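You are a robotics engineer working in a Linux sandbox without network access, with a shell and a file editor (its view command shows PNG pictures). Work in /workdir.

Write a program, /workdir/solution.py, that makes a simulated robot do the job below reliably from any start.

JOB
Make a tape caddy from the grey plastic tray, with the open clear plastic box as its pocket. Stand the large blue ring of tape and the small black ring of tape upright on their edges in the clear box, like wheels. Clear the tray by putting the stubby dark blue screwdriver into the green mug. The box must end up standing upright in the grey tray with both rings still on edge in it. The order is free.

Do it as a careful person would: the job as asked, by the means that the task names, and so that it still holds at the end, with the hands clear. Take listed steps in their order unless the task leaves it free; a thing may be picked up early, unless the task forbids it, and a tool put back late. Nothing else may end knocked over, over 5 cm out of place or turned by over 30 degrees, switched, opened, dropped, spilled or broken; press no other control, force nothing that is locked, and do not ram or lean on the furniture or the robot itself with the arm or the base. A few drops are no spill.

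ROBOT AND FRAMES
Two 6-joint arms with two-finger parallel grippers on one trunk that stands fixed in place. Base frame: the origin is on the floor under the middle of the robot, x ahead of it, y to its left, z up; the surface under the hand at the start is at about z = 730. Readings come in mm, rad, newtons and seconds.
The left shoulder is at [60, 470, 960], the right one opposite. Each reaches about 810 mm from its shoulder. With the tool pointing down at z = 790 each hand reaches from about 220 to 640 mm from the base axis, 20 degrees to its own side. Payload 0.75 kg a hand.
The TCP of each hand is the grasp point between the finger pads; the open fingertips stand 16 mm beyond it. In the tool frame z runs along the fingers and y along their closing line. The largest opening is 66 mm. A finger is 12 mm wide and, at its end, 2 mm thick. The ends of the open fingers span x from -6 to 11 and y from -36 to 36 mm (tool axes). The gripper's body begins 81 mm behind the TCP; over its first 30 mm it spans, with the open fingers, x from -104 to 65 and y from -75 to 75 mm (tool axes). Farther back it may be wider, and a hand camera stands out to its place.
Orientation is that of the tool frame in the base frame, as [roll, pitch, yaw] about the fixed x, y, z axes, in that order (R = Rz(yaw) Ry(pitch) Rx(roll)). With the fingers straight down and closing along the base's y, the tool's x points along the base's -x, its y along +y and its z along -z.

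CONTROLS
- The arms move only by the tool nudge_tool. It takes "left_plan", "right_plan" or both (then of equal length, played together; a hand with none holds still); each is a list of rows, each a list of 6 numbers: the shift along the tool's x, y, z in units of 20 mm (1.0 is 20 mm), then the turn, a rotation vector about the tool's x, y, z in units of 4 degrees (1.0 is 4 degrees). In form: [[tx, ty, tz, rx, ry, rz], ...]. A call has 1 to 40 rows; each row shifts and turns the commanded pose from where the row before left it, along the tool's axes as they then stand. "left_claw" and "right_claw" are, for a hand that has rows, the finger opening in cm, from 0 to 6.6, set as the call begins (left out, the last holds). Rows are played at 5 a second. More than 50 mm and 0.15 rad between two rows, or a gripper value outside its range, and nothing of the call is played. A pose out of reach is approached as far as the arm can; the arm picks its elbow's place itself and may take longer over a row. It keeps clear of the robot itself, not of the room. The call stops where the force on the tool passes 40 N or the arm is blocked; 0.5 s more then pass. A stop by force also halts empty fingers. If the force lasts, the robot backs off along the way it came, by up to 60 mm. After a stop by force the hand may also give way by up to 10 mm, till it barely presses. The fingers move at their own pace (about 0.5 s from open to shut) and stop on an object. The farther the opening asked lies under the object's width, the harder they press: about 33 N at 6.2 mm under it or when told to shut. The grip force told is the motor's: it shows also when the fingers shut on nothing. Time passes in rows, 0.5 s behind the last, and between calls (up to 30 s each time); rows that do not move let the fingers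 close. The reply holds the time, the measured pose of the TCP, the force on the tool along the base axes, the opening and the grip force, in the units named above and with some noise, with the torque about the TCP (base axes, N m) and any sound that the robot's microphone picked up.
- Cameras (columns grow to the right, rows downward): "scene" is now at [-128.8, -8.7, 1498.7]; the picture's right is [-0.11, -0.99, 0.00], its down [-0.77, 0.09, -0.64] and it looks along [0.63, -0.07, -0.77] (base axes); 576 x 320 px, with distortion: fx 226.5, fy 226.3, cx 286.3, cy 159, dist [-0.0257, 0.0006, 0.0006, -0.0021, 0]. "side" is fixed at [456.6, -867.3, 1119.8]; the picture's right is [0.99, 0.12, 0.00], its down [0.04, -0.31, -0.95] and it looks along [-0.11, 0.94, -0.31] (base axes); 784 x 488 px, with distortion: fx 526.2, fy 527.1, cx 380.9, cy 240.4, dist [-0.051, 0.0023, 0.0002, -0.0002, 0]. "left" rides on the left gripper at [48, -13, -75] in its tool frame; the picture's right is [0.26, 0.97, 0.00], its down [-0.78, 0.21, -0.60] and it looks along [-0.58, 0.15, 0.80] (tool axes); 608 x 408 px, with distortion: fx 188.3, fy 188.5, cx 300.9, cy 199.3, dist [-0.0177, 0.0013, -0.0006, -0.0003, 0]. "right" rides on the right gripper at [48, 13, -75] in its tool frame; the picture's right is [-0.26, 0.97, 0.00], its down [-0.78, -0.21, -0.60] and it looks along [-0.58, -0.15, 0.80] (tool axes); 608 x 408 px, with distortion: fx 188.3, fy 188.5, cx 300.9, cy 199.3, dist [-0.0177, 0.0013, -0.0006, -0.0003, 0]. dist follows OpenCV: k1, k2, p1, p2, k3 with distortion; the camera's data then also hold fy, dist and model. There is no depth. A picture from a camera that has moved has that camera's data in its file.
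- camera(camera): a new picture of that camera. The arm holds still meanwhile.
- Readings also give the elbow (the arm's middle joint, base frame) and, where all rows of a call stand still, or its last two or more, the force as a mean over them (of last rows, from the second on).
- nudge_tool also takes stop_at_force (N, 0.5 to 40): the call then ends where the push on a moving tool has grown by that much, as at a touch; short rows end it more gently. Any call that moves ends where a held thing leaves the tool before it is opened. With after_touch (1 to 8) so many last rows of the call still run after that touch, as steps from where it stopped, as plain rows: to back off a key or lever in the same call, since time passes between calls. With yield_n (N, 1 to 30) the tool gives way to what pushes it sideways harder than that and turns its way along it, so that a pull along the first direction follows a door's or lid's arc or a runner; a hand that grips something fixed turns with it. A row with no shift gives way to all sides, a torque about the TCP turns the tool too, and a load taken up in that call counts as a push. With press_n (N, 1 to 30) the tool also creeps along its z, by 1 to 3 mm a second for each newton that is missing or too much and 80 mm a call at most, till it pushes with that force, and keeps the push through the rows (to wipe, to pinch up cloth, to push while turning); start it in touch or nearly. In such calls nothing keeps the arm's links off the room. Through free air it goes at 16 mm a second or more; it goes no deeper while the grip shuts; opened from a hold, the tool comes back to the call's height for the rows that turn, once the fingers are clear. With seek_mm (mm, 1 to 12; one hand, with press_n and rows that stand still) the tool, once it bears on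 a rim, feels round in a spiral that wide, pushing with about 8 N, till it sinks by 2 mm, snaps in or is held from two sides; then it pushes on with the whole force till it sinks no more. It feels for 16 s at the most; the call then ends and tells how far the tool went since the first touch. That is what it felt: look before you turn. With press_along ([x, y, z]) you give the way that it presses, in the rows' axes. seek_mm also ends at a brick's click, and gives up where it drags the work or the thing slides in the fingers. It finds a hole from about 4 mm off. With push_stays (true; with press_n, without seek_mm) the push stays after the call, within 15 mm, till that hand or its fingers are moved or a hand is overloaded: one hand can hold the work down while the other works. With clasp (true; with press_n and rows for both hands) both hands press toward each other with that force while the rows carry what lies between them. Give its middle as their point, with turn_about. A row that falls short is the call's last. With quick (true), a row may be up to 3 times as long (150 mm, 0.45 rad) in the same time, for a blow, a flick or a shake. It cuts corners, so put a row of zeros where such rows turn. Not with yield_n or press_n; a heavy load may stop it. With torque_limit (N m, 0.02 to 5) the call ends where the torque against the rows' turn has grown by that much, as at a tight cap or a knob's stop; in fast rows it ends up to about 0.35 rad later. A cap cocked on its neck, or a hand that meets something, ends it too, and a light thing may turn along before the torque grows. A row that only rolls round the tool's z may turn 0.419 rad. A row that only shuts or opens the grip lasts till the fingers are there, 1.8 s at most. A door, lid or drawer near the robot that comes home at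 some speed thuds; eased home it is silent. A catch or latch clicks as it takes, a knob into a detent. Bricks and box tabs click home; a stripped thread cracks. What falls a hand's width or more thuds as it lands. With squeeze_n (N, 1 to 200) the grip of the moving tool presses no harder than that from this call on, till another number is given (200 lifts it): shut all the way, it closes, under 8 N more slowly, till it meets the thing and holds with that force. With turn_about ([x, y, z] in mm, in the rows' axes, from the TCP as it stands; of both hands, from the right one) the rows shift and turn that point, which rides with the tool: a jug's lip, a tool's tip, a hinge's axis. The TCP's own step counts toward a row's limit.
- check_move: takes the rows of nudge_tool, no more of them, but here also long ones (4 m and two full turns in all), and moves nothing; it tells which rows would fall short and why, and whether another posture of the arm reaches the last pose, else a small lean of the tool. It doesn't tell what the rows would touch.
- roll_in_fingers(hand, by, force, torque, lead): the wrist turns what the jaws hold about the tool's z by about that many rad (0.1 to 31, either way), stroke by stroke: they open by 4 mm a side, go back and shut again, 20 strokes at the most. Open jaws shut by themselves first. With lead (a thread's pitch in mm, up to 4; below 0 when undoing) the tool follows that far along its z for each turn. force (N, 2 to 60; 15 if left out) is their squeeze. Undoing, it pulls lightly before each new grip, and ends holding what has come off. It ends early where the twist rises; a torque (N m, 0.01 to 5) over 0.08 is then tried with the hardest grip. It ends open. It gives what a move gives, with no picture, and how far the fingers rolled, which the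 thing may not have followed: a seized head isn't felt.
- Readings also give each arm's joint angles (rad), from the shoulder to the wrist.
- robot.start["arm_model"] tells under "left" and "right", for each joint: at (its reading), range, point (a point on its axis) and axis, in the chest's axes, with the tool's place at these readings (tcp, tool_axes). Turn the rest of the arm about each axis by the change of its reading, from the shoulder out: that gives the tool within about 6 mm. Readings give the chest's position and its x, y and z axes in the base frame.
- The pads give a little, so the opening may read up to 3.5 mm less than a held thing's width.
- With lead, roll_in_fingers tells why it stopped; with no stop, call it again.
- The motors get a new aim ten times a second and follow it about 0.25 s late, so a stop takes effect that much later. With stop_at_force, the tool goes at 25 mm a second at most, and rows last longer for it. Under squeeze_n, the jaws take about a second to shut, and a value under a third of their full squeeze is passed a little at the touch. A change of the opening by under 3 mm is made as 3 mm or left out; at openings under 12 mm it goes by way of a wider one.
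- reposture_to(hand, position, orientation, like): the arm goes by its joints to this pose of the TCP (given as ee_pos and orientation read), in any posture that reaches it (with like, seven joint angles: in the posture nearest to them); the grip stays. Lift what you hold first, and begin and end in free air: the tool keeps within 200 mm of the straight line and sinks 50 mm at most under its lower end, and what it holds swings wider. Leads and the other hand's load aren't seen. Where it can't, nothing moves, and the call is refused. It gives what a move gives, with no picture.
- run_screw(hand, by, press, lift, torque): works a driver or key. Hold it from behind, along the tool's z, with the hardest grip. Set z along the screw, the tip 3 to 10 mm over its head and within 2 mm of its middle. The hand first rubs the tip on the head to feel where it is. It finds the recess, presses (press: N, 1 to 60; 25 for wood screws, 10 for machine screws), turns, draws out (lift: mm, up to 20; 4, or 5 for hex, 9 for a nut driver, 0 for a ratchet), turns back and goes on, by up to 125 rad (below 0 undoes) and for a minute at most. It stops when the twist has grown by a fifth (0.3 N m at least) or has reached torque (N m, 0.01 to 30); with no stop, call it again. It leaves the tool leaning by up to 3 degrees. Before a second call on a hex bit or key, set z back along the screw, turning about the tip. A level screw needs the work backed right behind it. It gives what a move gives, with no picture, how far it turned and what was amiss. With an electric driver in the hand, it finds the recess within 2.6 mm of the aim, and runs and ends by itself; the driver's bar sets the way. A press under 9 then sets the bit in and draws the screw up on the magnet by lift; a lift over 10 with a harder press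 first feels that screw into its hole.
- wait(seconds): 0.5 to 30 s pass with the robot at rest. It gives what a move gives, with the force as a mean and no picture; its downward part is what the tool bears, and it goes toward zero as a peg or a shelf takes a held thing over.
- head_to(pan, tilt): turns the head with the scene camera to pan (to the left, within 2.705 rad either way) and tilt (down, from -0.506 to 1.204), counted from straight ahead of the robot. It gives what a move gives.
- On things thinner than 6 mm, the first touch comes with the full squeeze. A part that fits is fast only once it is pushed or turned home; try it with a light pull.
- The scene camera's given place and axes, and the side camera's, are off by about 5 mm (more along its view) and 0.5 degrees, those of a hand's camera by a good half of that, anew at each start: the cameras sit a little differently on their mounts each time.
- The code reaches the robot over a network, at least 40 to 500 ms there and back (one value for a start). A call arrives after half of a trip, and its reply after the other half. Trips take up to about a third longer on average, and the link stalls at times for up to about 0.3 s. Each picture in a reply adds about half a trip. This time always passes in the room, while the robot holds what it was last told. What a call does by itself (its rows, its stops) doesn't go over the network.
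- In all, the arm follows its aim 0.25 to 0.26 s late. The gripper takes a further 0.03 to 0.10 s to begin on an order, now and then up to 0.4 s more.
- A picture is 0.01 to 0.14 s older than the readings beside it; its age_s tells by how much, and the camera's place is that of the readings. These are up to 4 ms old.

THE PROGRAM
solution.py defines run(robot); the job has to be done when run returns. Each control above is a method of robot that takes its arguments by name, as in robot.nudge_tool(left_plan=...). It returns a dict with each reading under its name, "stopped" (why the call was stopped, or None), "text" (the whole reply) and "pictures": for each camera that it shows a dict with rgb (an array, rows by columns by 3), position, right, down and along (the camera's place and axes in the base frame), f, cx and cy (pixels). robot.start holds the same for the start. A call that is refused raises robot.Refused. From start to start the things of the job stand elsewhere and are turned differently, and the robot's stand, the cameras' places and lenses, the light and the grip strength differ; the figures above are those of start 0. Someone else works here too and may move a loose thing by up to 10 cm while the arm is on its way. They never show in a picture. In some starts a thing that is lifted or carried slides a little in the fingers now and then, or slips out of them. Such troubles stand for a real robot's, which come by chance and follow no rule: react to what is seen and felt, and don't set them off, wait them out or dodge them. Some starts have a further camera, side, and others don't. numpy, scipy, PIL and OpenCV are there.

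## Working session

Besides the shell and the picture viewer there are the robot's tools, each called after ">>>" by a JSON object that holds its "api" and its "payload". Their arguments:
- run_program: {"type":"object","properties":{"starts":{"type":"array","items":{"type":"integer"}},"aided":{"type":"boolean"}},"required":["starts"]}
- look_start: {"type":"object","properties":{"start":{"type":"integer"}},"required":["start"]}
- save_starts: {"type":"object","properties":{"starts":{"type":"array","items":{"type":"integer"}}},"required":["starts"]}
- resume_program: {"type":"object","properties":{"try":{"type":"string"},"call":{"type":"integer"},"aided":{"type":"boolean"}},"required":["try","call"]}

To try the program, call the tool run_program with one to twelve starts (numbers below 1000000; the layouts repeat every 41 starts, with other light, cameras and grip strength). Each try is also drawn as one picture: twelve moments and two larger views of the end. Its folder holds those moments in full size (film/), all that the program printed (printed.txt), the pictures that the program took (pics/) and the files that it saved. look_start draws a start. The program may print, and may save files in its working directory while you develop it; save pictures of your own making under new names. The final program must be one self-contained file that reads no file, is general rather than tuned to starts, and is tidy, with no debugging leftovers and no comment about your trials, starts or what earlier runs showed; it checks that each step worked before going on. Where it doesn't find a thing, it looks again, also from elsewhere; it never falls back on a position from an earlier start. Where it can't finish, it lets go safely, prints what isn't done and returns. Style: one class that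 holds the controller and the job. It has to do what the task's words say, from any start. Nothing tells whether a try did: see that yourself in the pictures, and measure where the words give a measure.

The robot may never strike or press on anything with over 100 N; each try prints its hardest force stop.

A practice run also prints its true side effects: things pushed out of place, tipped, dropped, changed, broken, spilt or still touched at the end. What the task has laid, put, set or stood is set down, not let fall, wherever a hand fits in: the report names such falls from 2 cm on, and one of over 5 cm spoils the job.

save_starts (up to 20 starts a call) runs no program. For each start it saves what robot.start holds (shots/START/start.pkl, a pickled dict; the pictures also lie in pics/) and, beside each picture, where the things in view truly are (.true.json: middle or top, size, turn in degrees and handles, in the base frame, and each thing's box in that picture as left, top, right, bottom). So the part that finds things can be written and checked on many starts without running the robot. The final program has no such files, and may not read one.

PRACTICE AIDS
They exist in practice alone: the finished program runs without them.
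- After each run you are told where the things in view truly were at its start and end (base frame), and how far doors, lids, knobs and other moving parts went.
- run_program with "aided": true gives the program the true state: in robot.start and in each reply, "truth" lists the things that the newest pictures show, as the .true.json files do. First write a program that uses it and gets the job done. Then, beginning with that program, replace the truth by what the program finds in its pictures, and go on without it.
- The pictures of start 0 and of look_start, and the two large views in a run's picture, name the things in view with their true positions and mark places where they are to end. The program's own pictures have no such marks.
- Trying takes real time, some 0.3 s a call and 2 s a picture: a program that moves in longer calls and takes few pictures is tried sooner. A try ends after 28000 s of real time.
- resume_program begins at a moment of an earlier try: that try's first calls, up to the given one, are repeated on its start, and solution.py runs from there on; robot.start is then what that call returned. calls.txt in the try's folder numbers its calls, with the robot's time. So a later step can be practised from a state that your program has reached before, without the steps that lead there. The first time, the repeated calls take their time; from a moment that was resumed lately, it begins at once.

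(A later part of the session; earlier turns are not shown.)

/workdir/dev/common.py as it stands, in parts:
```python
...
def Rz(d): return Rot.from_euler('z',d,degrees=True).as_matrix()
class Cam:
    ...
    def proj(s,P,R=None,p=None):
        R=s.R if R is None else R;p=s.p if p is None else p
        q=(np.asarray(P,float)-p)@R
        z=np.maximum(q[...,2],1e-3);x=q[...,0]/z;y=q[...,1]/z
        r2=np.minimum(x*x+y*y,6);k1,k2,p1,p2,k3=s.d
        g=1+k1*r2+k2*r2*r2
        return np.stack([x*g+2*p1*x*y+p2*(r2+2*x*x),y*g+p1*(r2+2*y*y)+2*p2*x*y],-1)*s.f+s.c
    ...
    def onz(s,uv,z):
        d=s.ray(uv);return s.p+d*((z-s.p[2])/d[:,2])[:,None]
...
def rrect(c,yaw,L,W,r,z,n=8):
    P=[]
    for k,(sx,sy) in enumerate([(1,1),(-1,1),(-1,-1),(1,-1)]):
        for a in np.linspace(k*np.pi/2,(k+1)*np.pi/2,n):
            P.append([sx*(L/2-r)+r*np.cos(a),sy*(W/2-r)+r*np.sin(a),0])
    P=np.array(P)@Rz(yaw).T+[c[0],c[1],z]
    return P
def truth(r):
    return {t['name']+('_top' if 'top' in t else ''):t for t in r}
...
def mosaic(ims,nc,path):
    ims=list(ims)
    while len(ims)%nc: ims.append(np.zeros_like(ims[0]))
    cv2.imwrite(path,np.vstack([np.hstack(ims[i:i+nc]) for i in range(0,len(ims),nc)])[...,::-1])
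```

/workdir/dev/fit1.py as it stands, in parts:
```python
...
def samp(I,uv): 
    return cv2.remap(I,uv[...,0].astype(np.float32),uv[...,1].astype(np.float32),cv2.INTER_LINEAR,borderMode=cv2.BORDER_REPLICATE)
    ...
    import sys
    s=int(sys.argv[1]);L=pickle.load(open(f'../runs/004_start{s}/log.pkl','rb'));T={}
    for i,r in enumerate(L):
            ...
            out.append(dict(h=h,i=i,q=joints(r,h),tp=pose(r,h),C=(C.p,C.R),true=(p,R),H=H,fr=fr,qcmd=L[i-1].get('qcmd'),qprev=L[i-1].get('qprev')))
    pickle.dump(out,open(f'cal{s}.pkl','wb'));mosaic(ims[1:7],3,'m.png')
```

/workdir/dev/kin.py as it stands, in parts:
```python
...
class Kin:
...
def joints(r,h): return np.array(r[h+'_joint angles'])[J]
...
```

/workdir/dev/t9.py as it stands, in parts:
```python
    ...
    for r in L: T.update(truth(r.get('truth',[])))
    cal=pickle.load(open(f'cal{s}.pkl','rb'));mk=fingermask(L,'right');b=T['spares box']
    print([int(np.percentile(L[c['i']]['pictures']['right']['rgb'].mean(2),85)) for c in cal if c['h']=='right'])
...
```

View /workdir/dev/m.png

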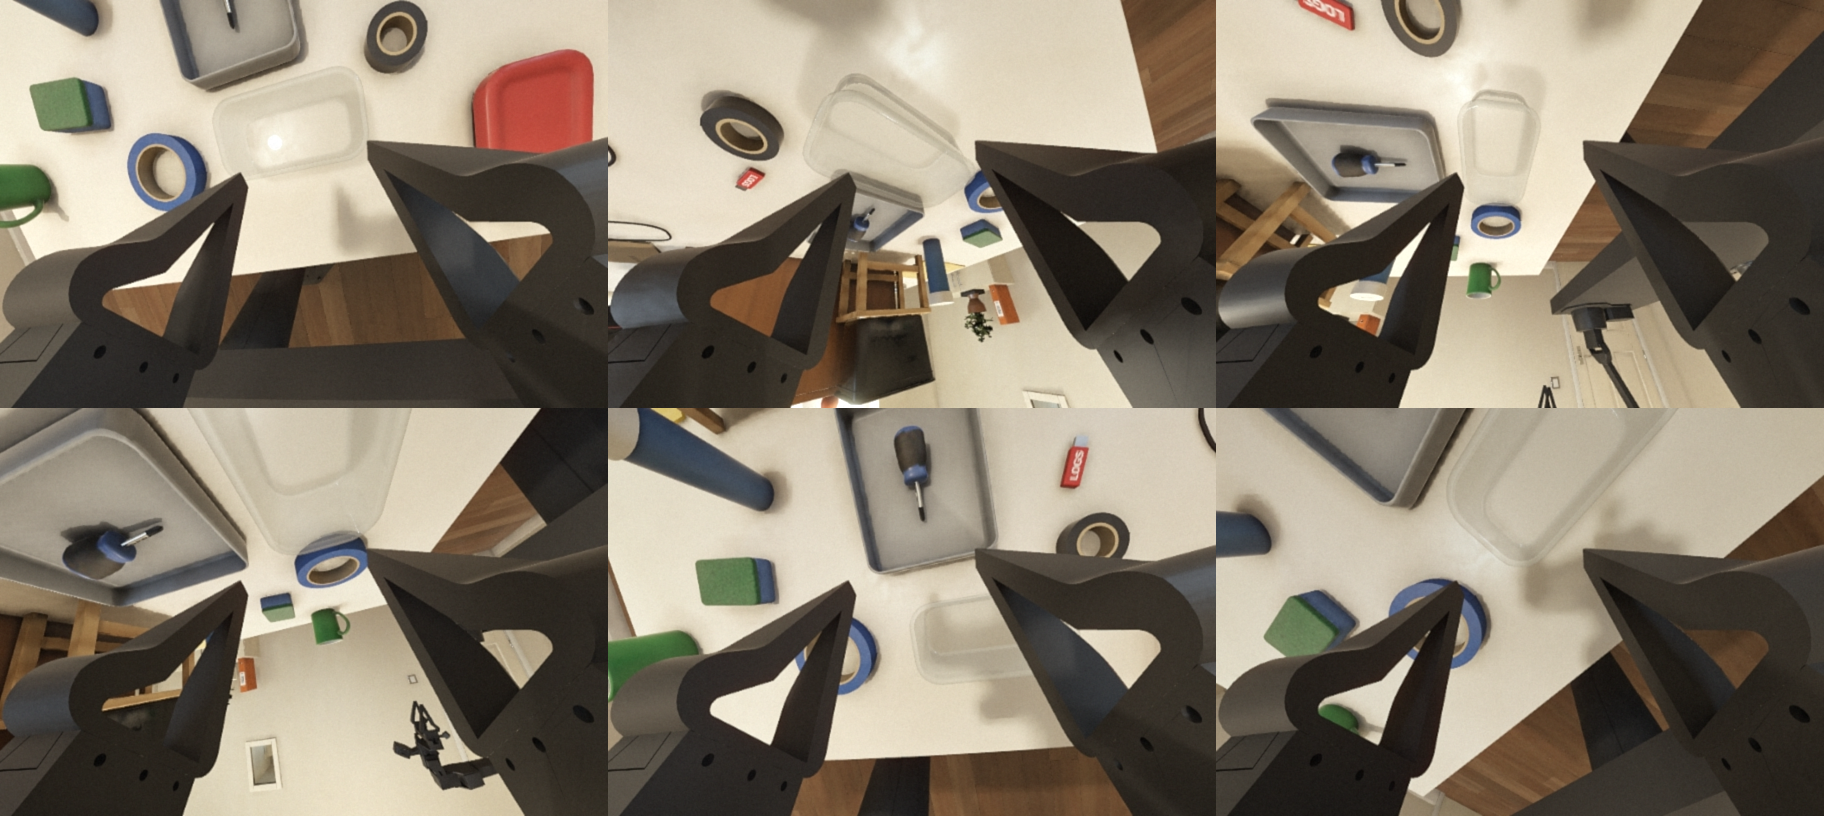

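View /workdir/start0/pics/000_side.png

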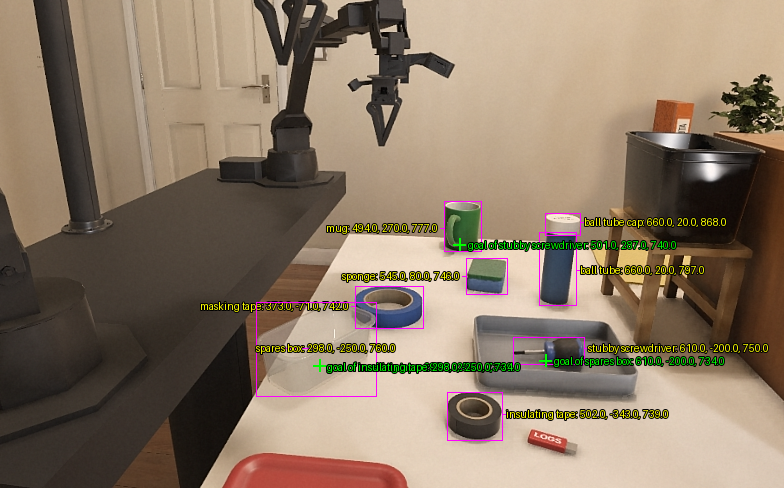

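```bash
cd /workdir/dev; cat > t11.py <<'E'
from common import *
from kin import *
np.set_printoptions(linewidth=200,suppress=True,precision=3)
for s in range(0,30,3):
    st=pickle.load(open(f'../shots/{s}/start.pkl','rb'))
    K=Kin(st,'right');L=Kin(st,'left')
    print(s,K.point[1],L.point[1],round(K.L1,1),round(K.L2,1),round(K.L3,1),np.abs(K.R0-np.eye(3)).max().round(4),st['chest position'],st['head pan, tilt'],st['right_ee_pos'],st['left_ee_pos'],joints(st,'right')[4],joints(st,'left')[4])
print(st['arm_model']['right']);print({k:v for k,v in st['pictures']['right'].items() if k!='rgb'});print(st['right_orientation'],st['right_joint angles'],st['chest axes'])
st=pickle.load(open(f'../shots/0/start.pkl','rb'))
S=Cam(st['pictures']['side']);C=Cam(st['pictures']['scene'])
for z in (830,835,840,845,850):
    print(z,C.onz([[300,222],[200,232]],z),S.onz([[345,171],[0,362],[200,243]],z))
cv2.imwrite('m.png',np.vstack([cv2.resize(C.rgb,None,fx=2,fy=2)[:,:1152],cv2.resize(S.rgb,(1152,717))])[...,::-1])
E
python3 t11.py
```

```text
0 [  59.7 -470.   960.1] [ 59.7 470.  960.1] 305.8 300.0 199.8 0.0007 [-0.3, -0.0, 960.1] [-0.112, 0.883] [278.3, -219.4, 1139.2] [350.0, 54.7, 1008.8] 1.838 1.677
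3 [  60.1 -469.9  960.1] [ 60.1 470.1 960.1] 305.9 299.9 199.7 0.001 [0.1, 0.1, 960.1] [-0.14, 0.96] [423.5, -343.4, 1056.4] [286.8, 42.9, 1041.2] 1.588 1.721
6 [  60. -470.  960.] [ 60. 470. 960.] 305.8 300.0 199.7 0.0009 [-0.0, -0.0, 960.0] [-0.244, 0.859] [361.3, -312.3, 1084.9] [346.4, 72.8, 1009.4] 1.653 1.623
9 [  59.9 -470.1  960.2] [ 59.9 469.9 960.2] 305.9 300.0 199.7 0.0008 [-0.1, -0.1, 960.2] [-0.269, 0.951] [292.5, -199.5, 1137.7] [346.7, 72.7, 1009.8] 1.847 1.627
12 [  60.1 -470.1  959.9] [ 60.1 469.9 959.9] 305.8 300.0 199.7 0.0007 [0.1, -0.1, 959.9] [0.073, 0.881] [421.6, -398.9, 1064.7] [353.3, 29.3, 1008.9] 1.606 1.777
15 [  60.1 -470.   960.1] [ 60.1 470.  960.1] 305.9 299.9 199.7 0.0009 [0.1, -0.0, 960.1] [-0.339, 0.834] [376.2, -314.0, 1086.7] [289.8, -5.4, 1009.0] 1.667 1.768
18 [  60.1 -470.   960. ] [ 60.1 470.  960. ] 305.9 300.0 199.8 0.0007 [0.1, 0.0, 960.0] [0.204, 0.983] [331.4, -254.8, 1051.5] [289.7, -0.7, 1047.3] 1.546 1.943
21 [  60.1 -469.8  959.9] [ 60.1 470.2 959.9] 305.9 300.0 199.7 0.0009 [0.1, 0.2, 959.9] [-0.044, 0.969] [354.1, -223.0, 1037.0] [351.5, 42.2, 1008.2] 1.525 1.721
24 [  59.9 -470.2  959.9] [ 59.9 469.8 959.9] 305.9 299.9 199.7 0.0007 [-0.1, -0.2, 959.9] [0.354, 0.887] [309.1, -172.9, 1072.5] [287.6, 42.1, 1078.5] 1.651 1.878
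27 [  60.1 -469.8  960.1] [ 60.1 470.2 960.1] 305.8 300.1 199.7 0.0009 [0.1, 0.2, 960.1] [-0.227, 1.019] [292.8, -199.1, 1138.0] [349.6, 57.5, 1009.2] 1.852 1.669
{'at': [0.86062, 0.03508, 0.0, 1.26536, 0.00157, 1.85127, 0.85923], 'range': [[-3.05433, 3.05433], [-1.81514, 1.22173], [0.0, 0.0], [0.03491, 3.10669], [-3.05433, 3.05433], [-1.8326, 2.19911], [-3.05433, 3.05433]], 'point': [[60.0, -470.0, -48.0], [60.0, -470.0, 0.0], [60.0, -470.0, 0.0], [105.7, -416.9, 297.7], [231.3, -270.7, 351.1], [294.2, -197.6, 377.8], [293.3, -198.4, 273.1]], 'axis': [[0.0, 0.0, 1.0], [-0.7583, 0.6519, 0.0], [0.0, 0.0, 0.0], [-0.7583, 0.6519, 0.0], [0.6283, 0.7308, 0.2669], [-0.7585, 0.6516, 0.0015], [-0.0078, -0.0068, -0.9999]], 'slides': [False, False, False, False, False, False, False], 'tcp': [292.7, -199.0, 178.1], 'tool_axes': [[-1.0, -0.001, 0.0071], [-0.001, 1.0, -0.0068], [-0.007, -0.0068, -1.0]]}
{'position': array([ 245.4, -185.4, 1212.8]), 'right': array([ 0.254,  0.967, -0.007]), 'down': array([ 0.78 , -0.201,  0.593]), 'along': array([ 0.572, -0.156, -0.805]), 'f': 188.3, 'cx': 300.9, 'cy': 199.3, 'fy': 188.5, 'dist': array([-0.018,  0.001, -0.001, -0.   ,  0.   ]), 'model': 'radial', 'age_s': 0.036}
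[-3.135, -0.007, -3.14] [0.86, 0.035, 0.0, 1.265, 0.002, 1.852, 0.859] [[1.0, 0.0, 0.0], [0.0, 1.0, 0.0], [0.0, 0.0, 1.0]]
830 [[160.415 -84.207 830.   ]
 [162.114 221.632 830.   ]] [[ 166.047  672.04   830.   ]
 [  -0.383 -443.024  830.   ]
 [  36.596  -34.471  830.   ]]
835 [[158.252 -83.642 835.   ]
 [159.939 219.909 835.   ]] [[ 171.06   645.481  835.   ]
 [   7.502 -450.344  835.   ]
 [  43.843  -48.84   835.   ]]
840 [[156.09  -83.077 840.   ]
 [157.764 218.187 840.   ]] [[ 176.073  618.923  840.   ]
 [  15.386 -457.664  840.   ]
 [  51.089  -63.209  840.   ]]
845 [[153.927 -82.513 845.   ]
 [155.589 216.465 845.   ]] [[ 181.086  592.364  845.   ]
 [  23.271 -464.984  845.   ]
 [  58.336  -77.578  845.   ]]
850 [[151.764 -81.948 850.   ]
 [153.414 214.743 850.   ]] [[ 186.099  565.805  850.   ]
 [  31.155 -472.305  850.   ]
 [  65.582  -91.947  850.   ]]
```

View /workdir/dev/m.png

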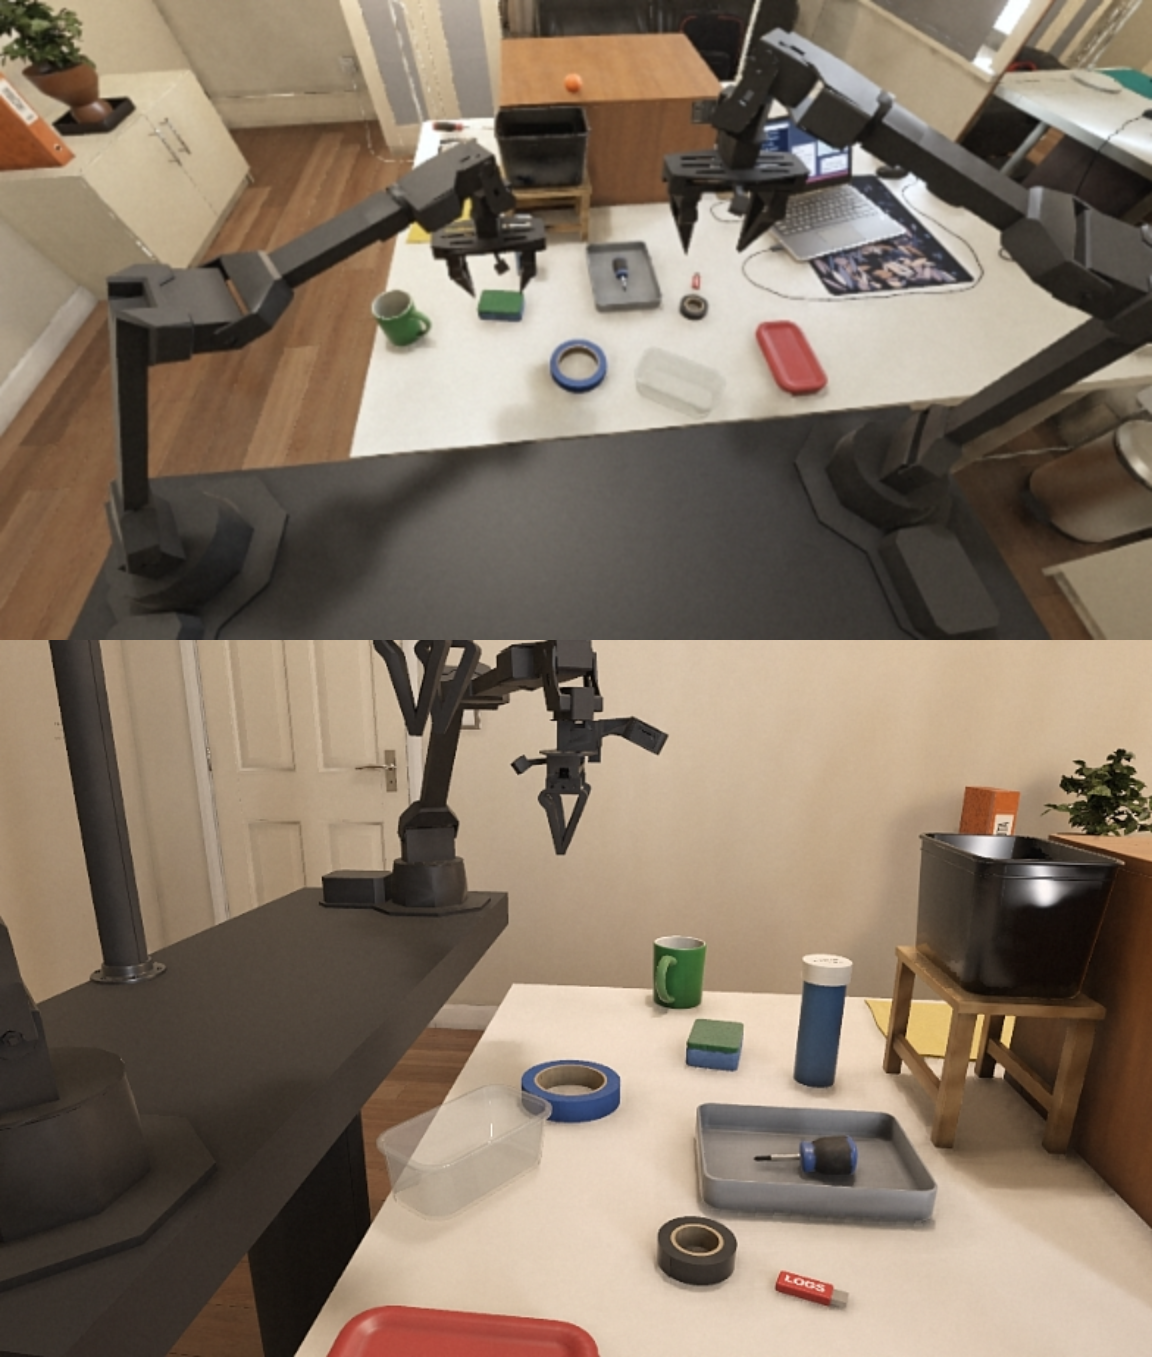

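```bash
cd /workdir/dev; cat > t12.py <<'E'
from fit1 import *
import sys
# rectified profiles across the rim and the floor outline, in mm, averaged along the long and short sides
out=[];ims=[]
for s in (0,1,3,8):
    L=pickle.load(open(f'../runs/004_start{s}/log.pkl','rb'));cal=pickle.load(open(f'cal{s}.pkl','rb'))
    n=0
    for c in cal:
        if c['h']!='right': continue
        T=truth(L[c['i']]['truth'])
        if 'spares box' not in T: continue
        b=T['spares box'];C=Cam(L[c['i']]['pictures']['right']);C.p,C.R=c['true']
        uv=C.proj(rrect(b['centre'],b['yaw'],162,90,24,791))
        if uv[:,1].max()>200 or uv.min()<0 or uv[:,0].max()>608 or n>=3: continue
        n+=1
        g=np.mgrid[-60:60:.4,-100:100:.4];P=np.stack([g[1],-g[0],0*g[0]],-1)@Rz(b['yaw']).T+[b['centre'][0],b['centre'][1],791]
        v=samp(C.rgb.astype(np.float32).mean(2),C.proj(P));m=np.median(v)
        v=np.clip(128+np.log(v/m+1e-3)*900,0,255).astype(np.uint8);im=np.dstack([v]*3)
        cv2.putText(im,'%d %s'%(s,np.round(Rz(b['yaw']).T@(C.p-[b['centre'][0],b['centre'][1],730]))),(5,15),0,.5,(255,0,0))
        ims.append(im)
mosaic(ims,3,'m.png');print(len(ims))
E
python3 t12.py
```

```text
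11
```

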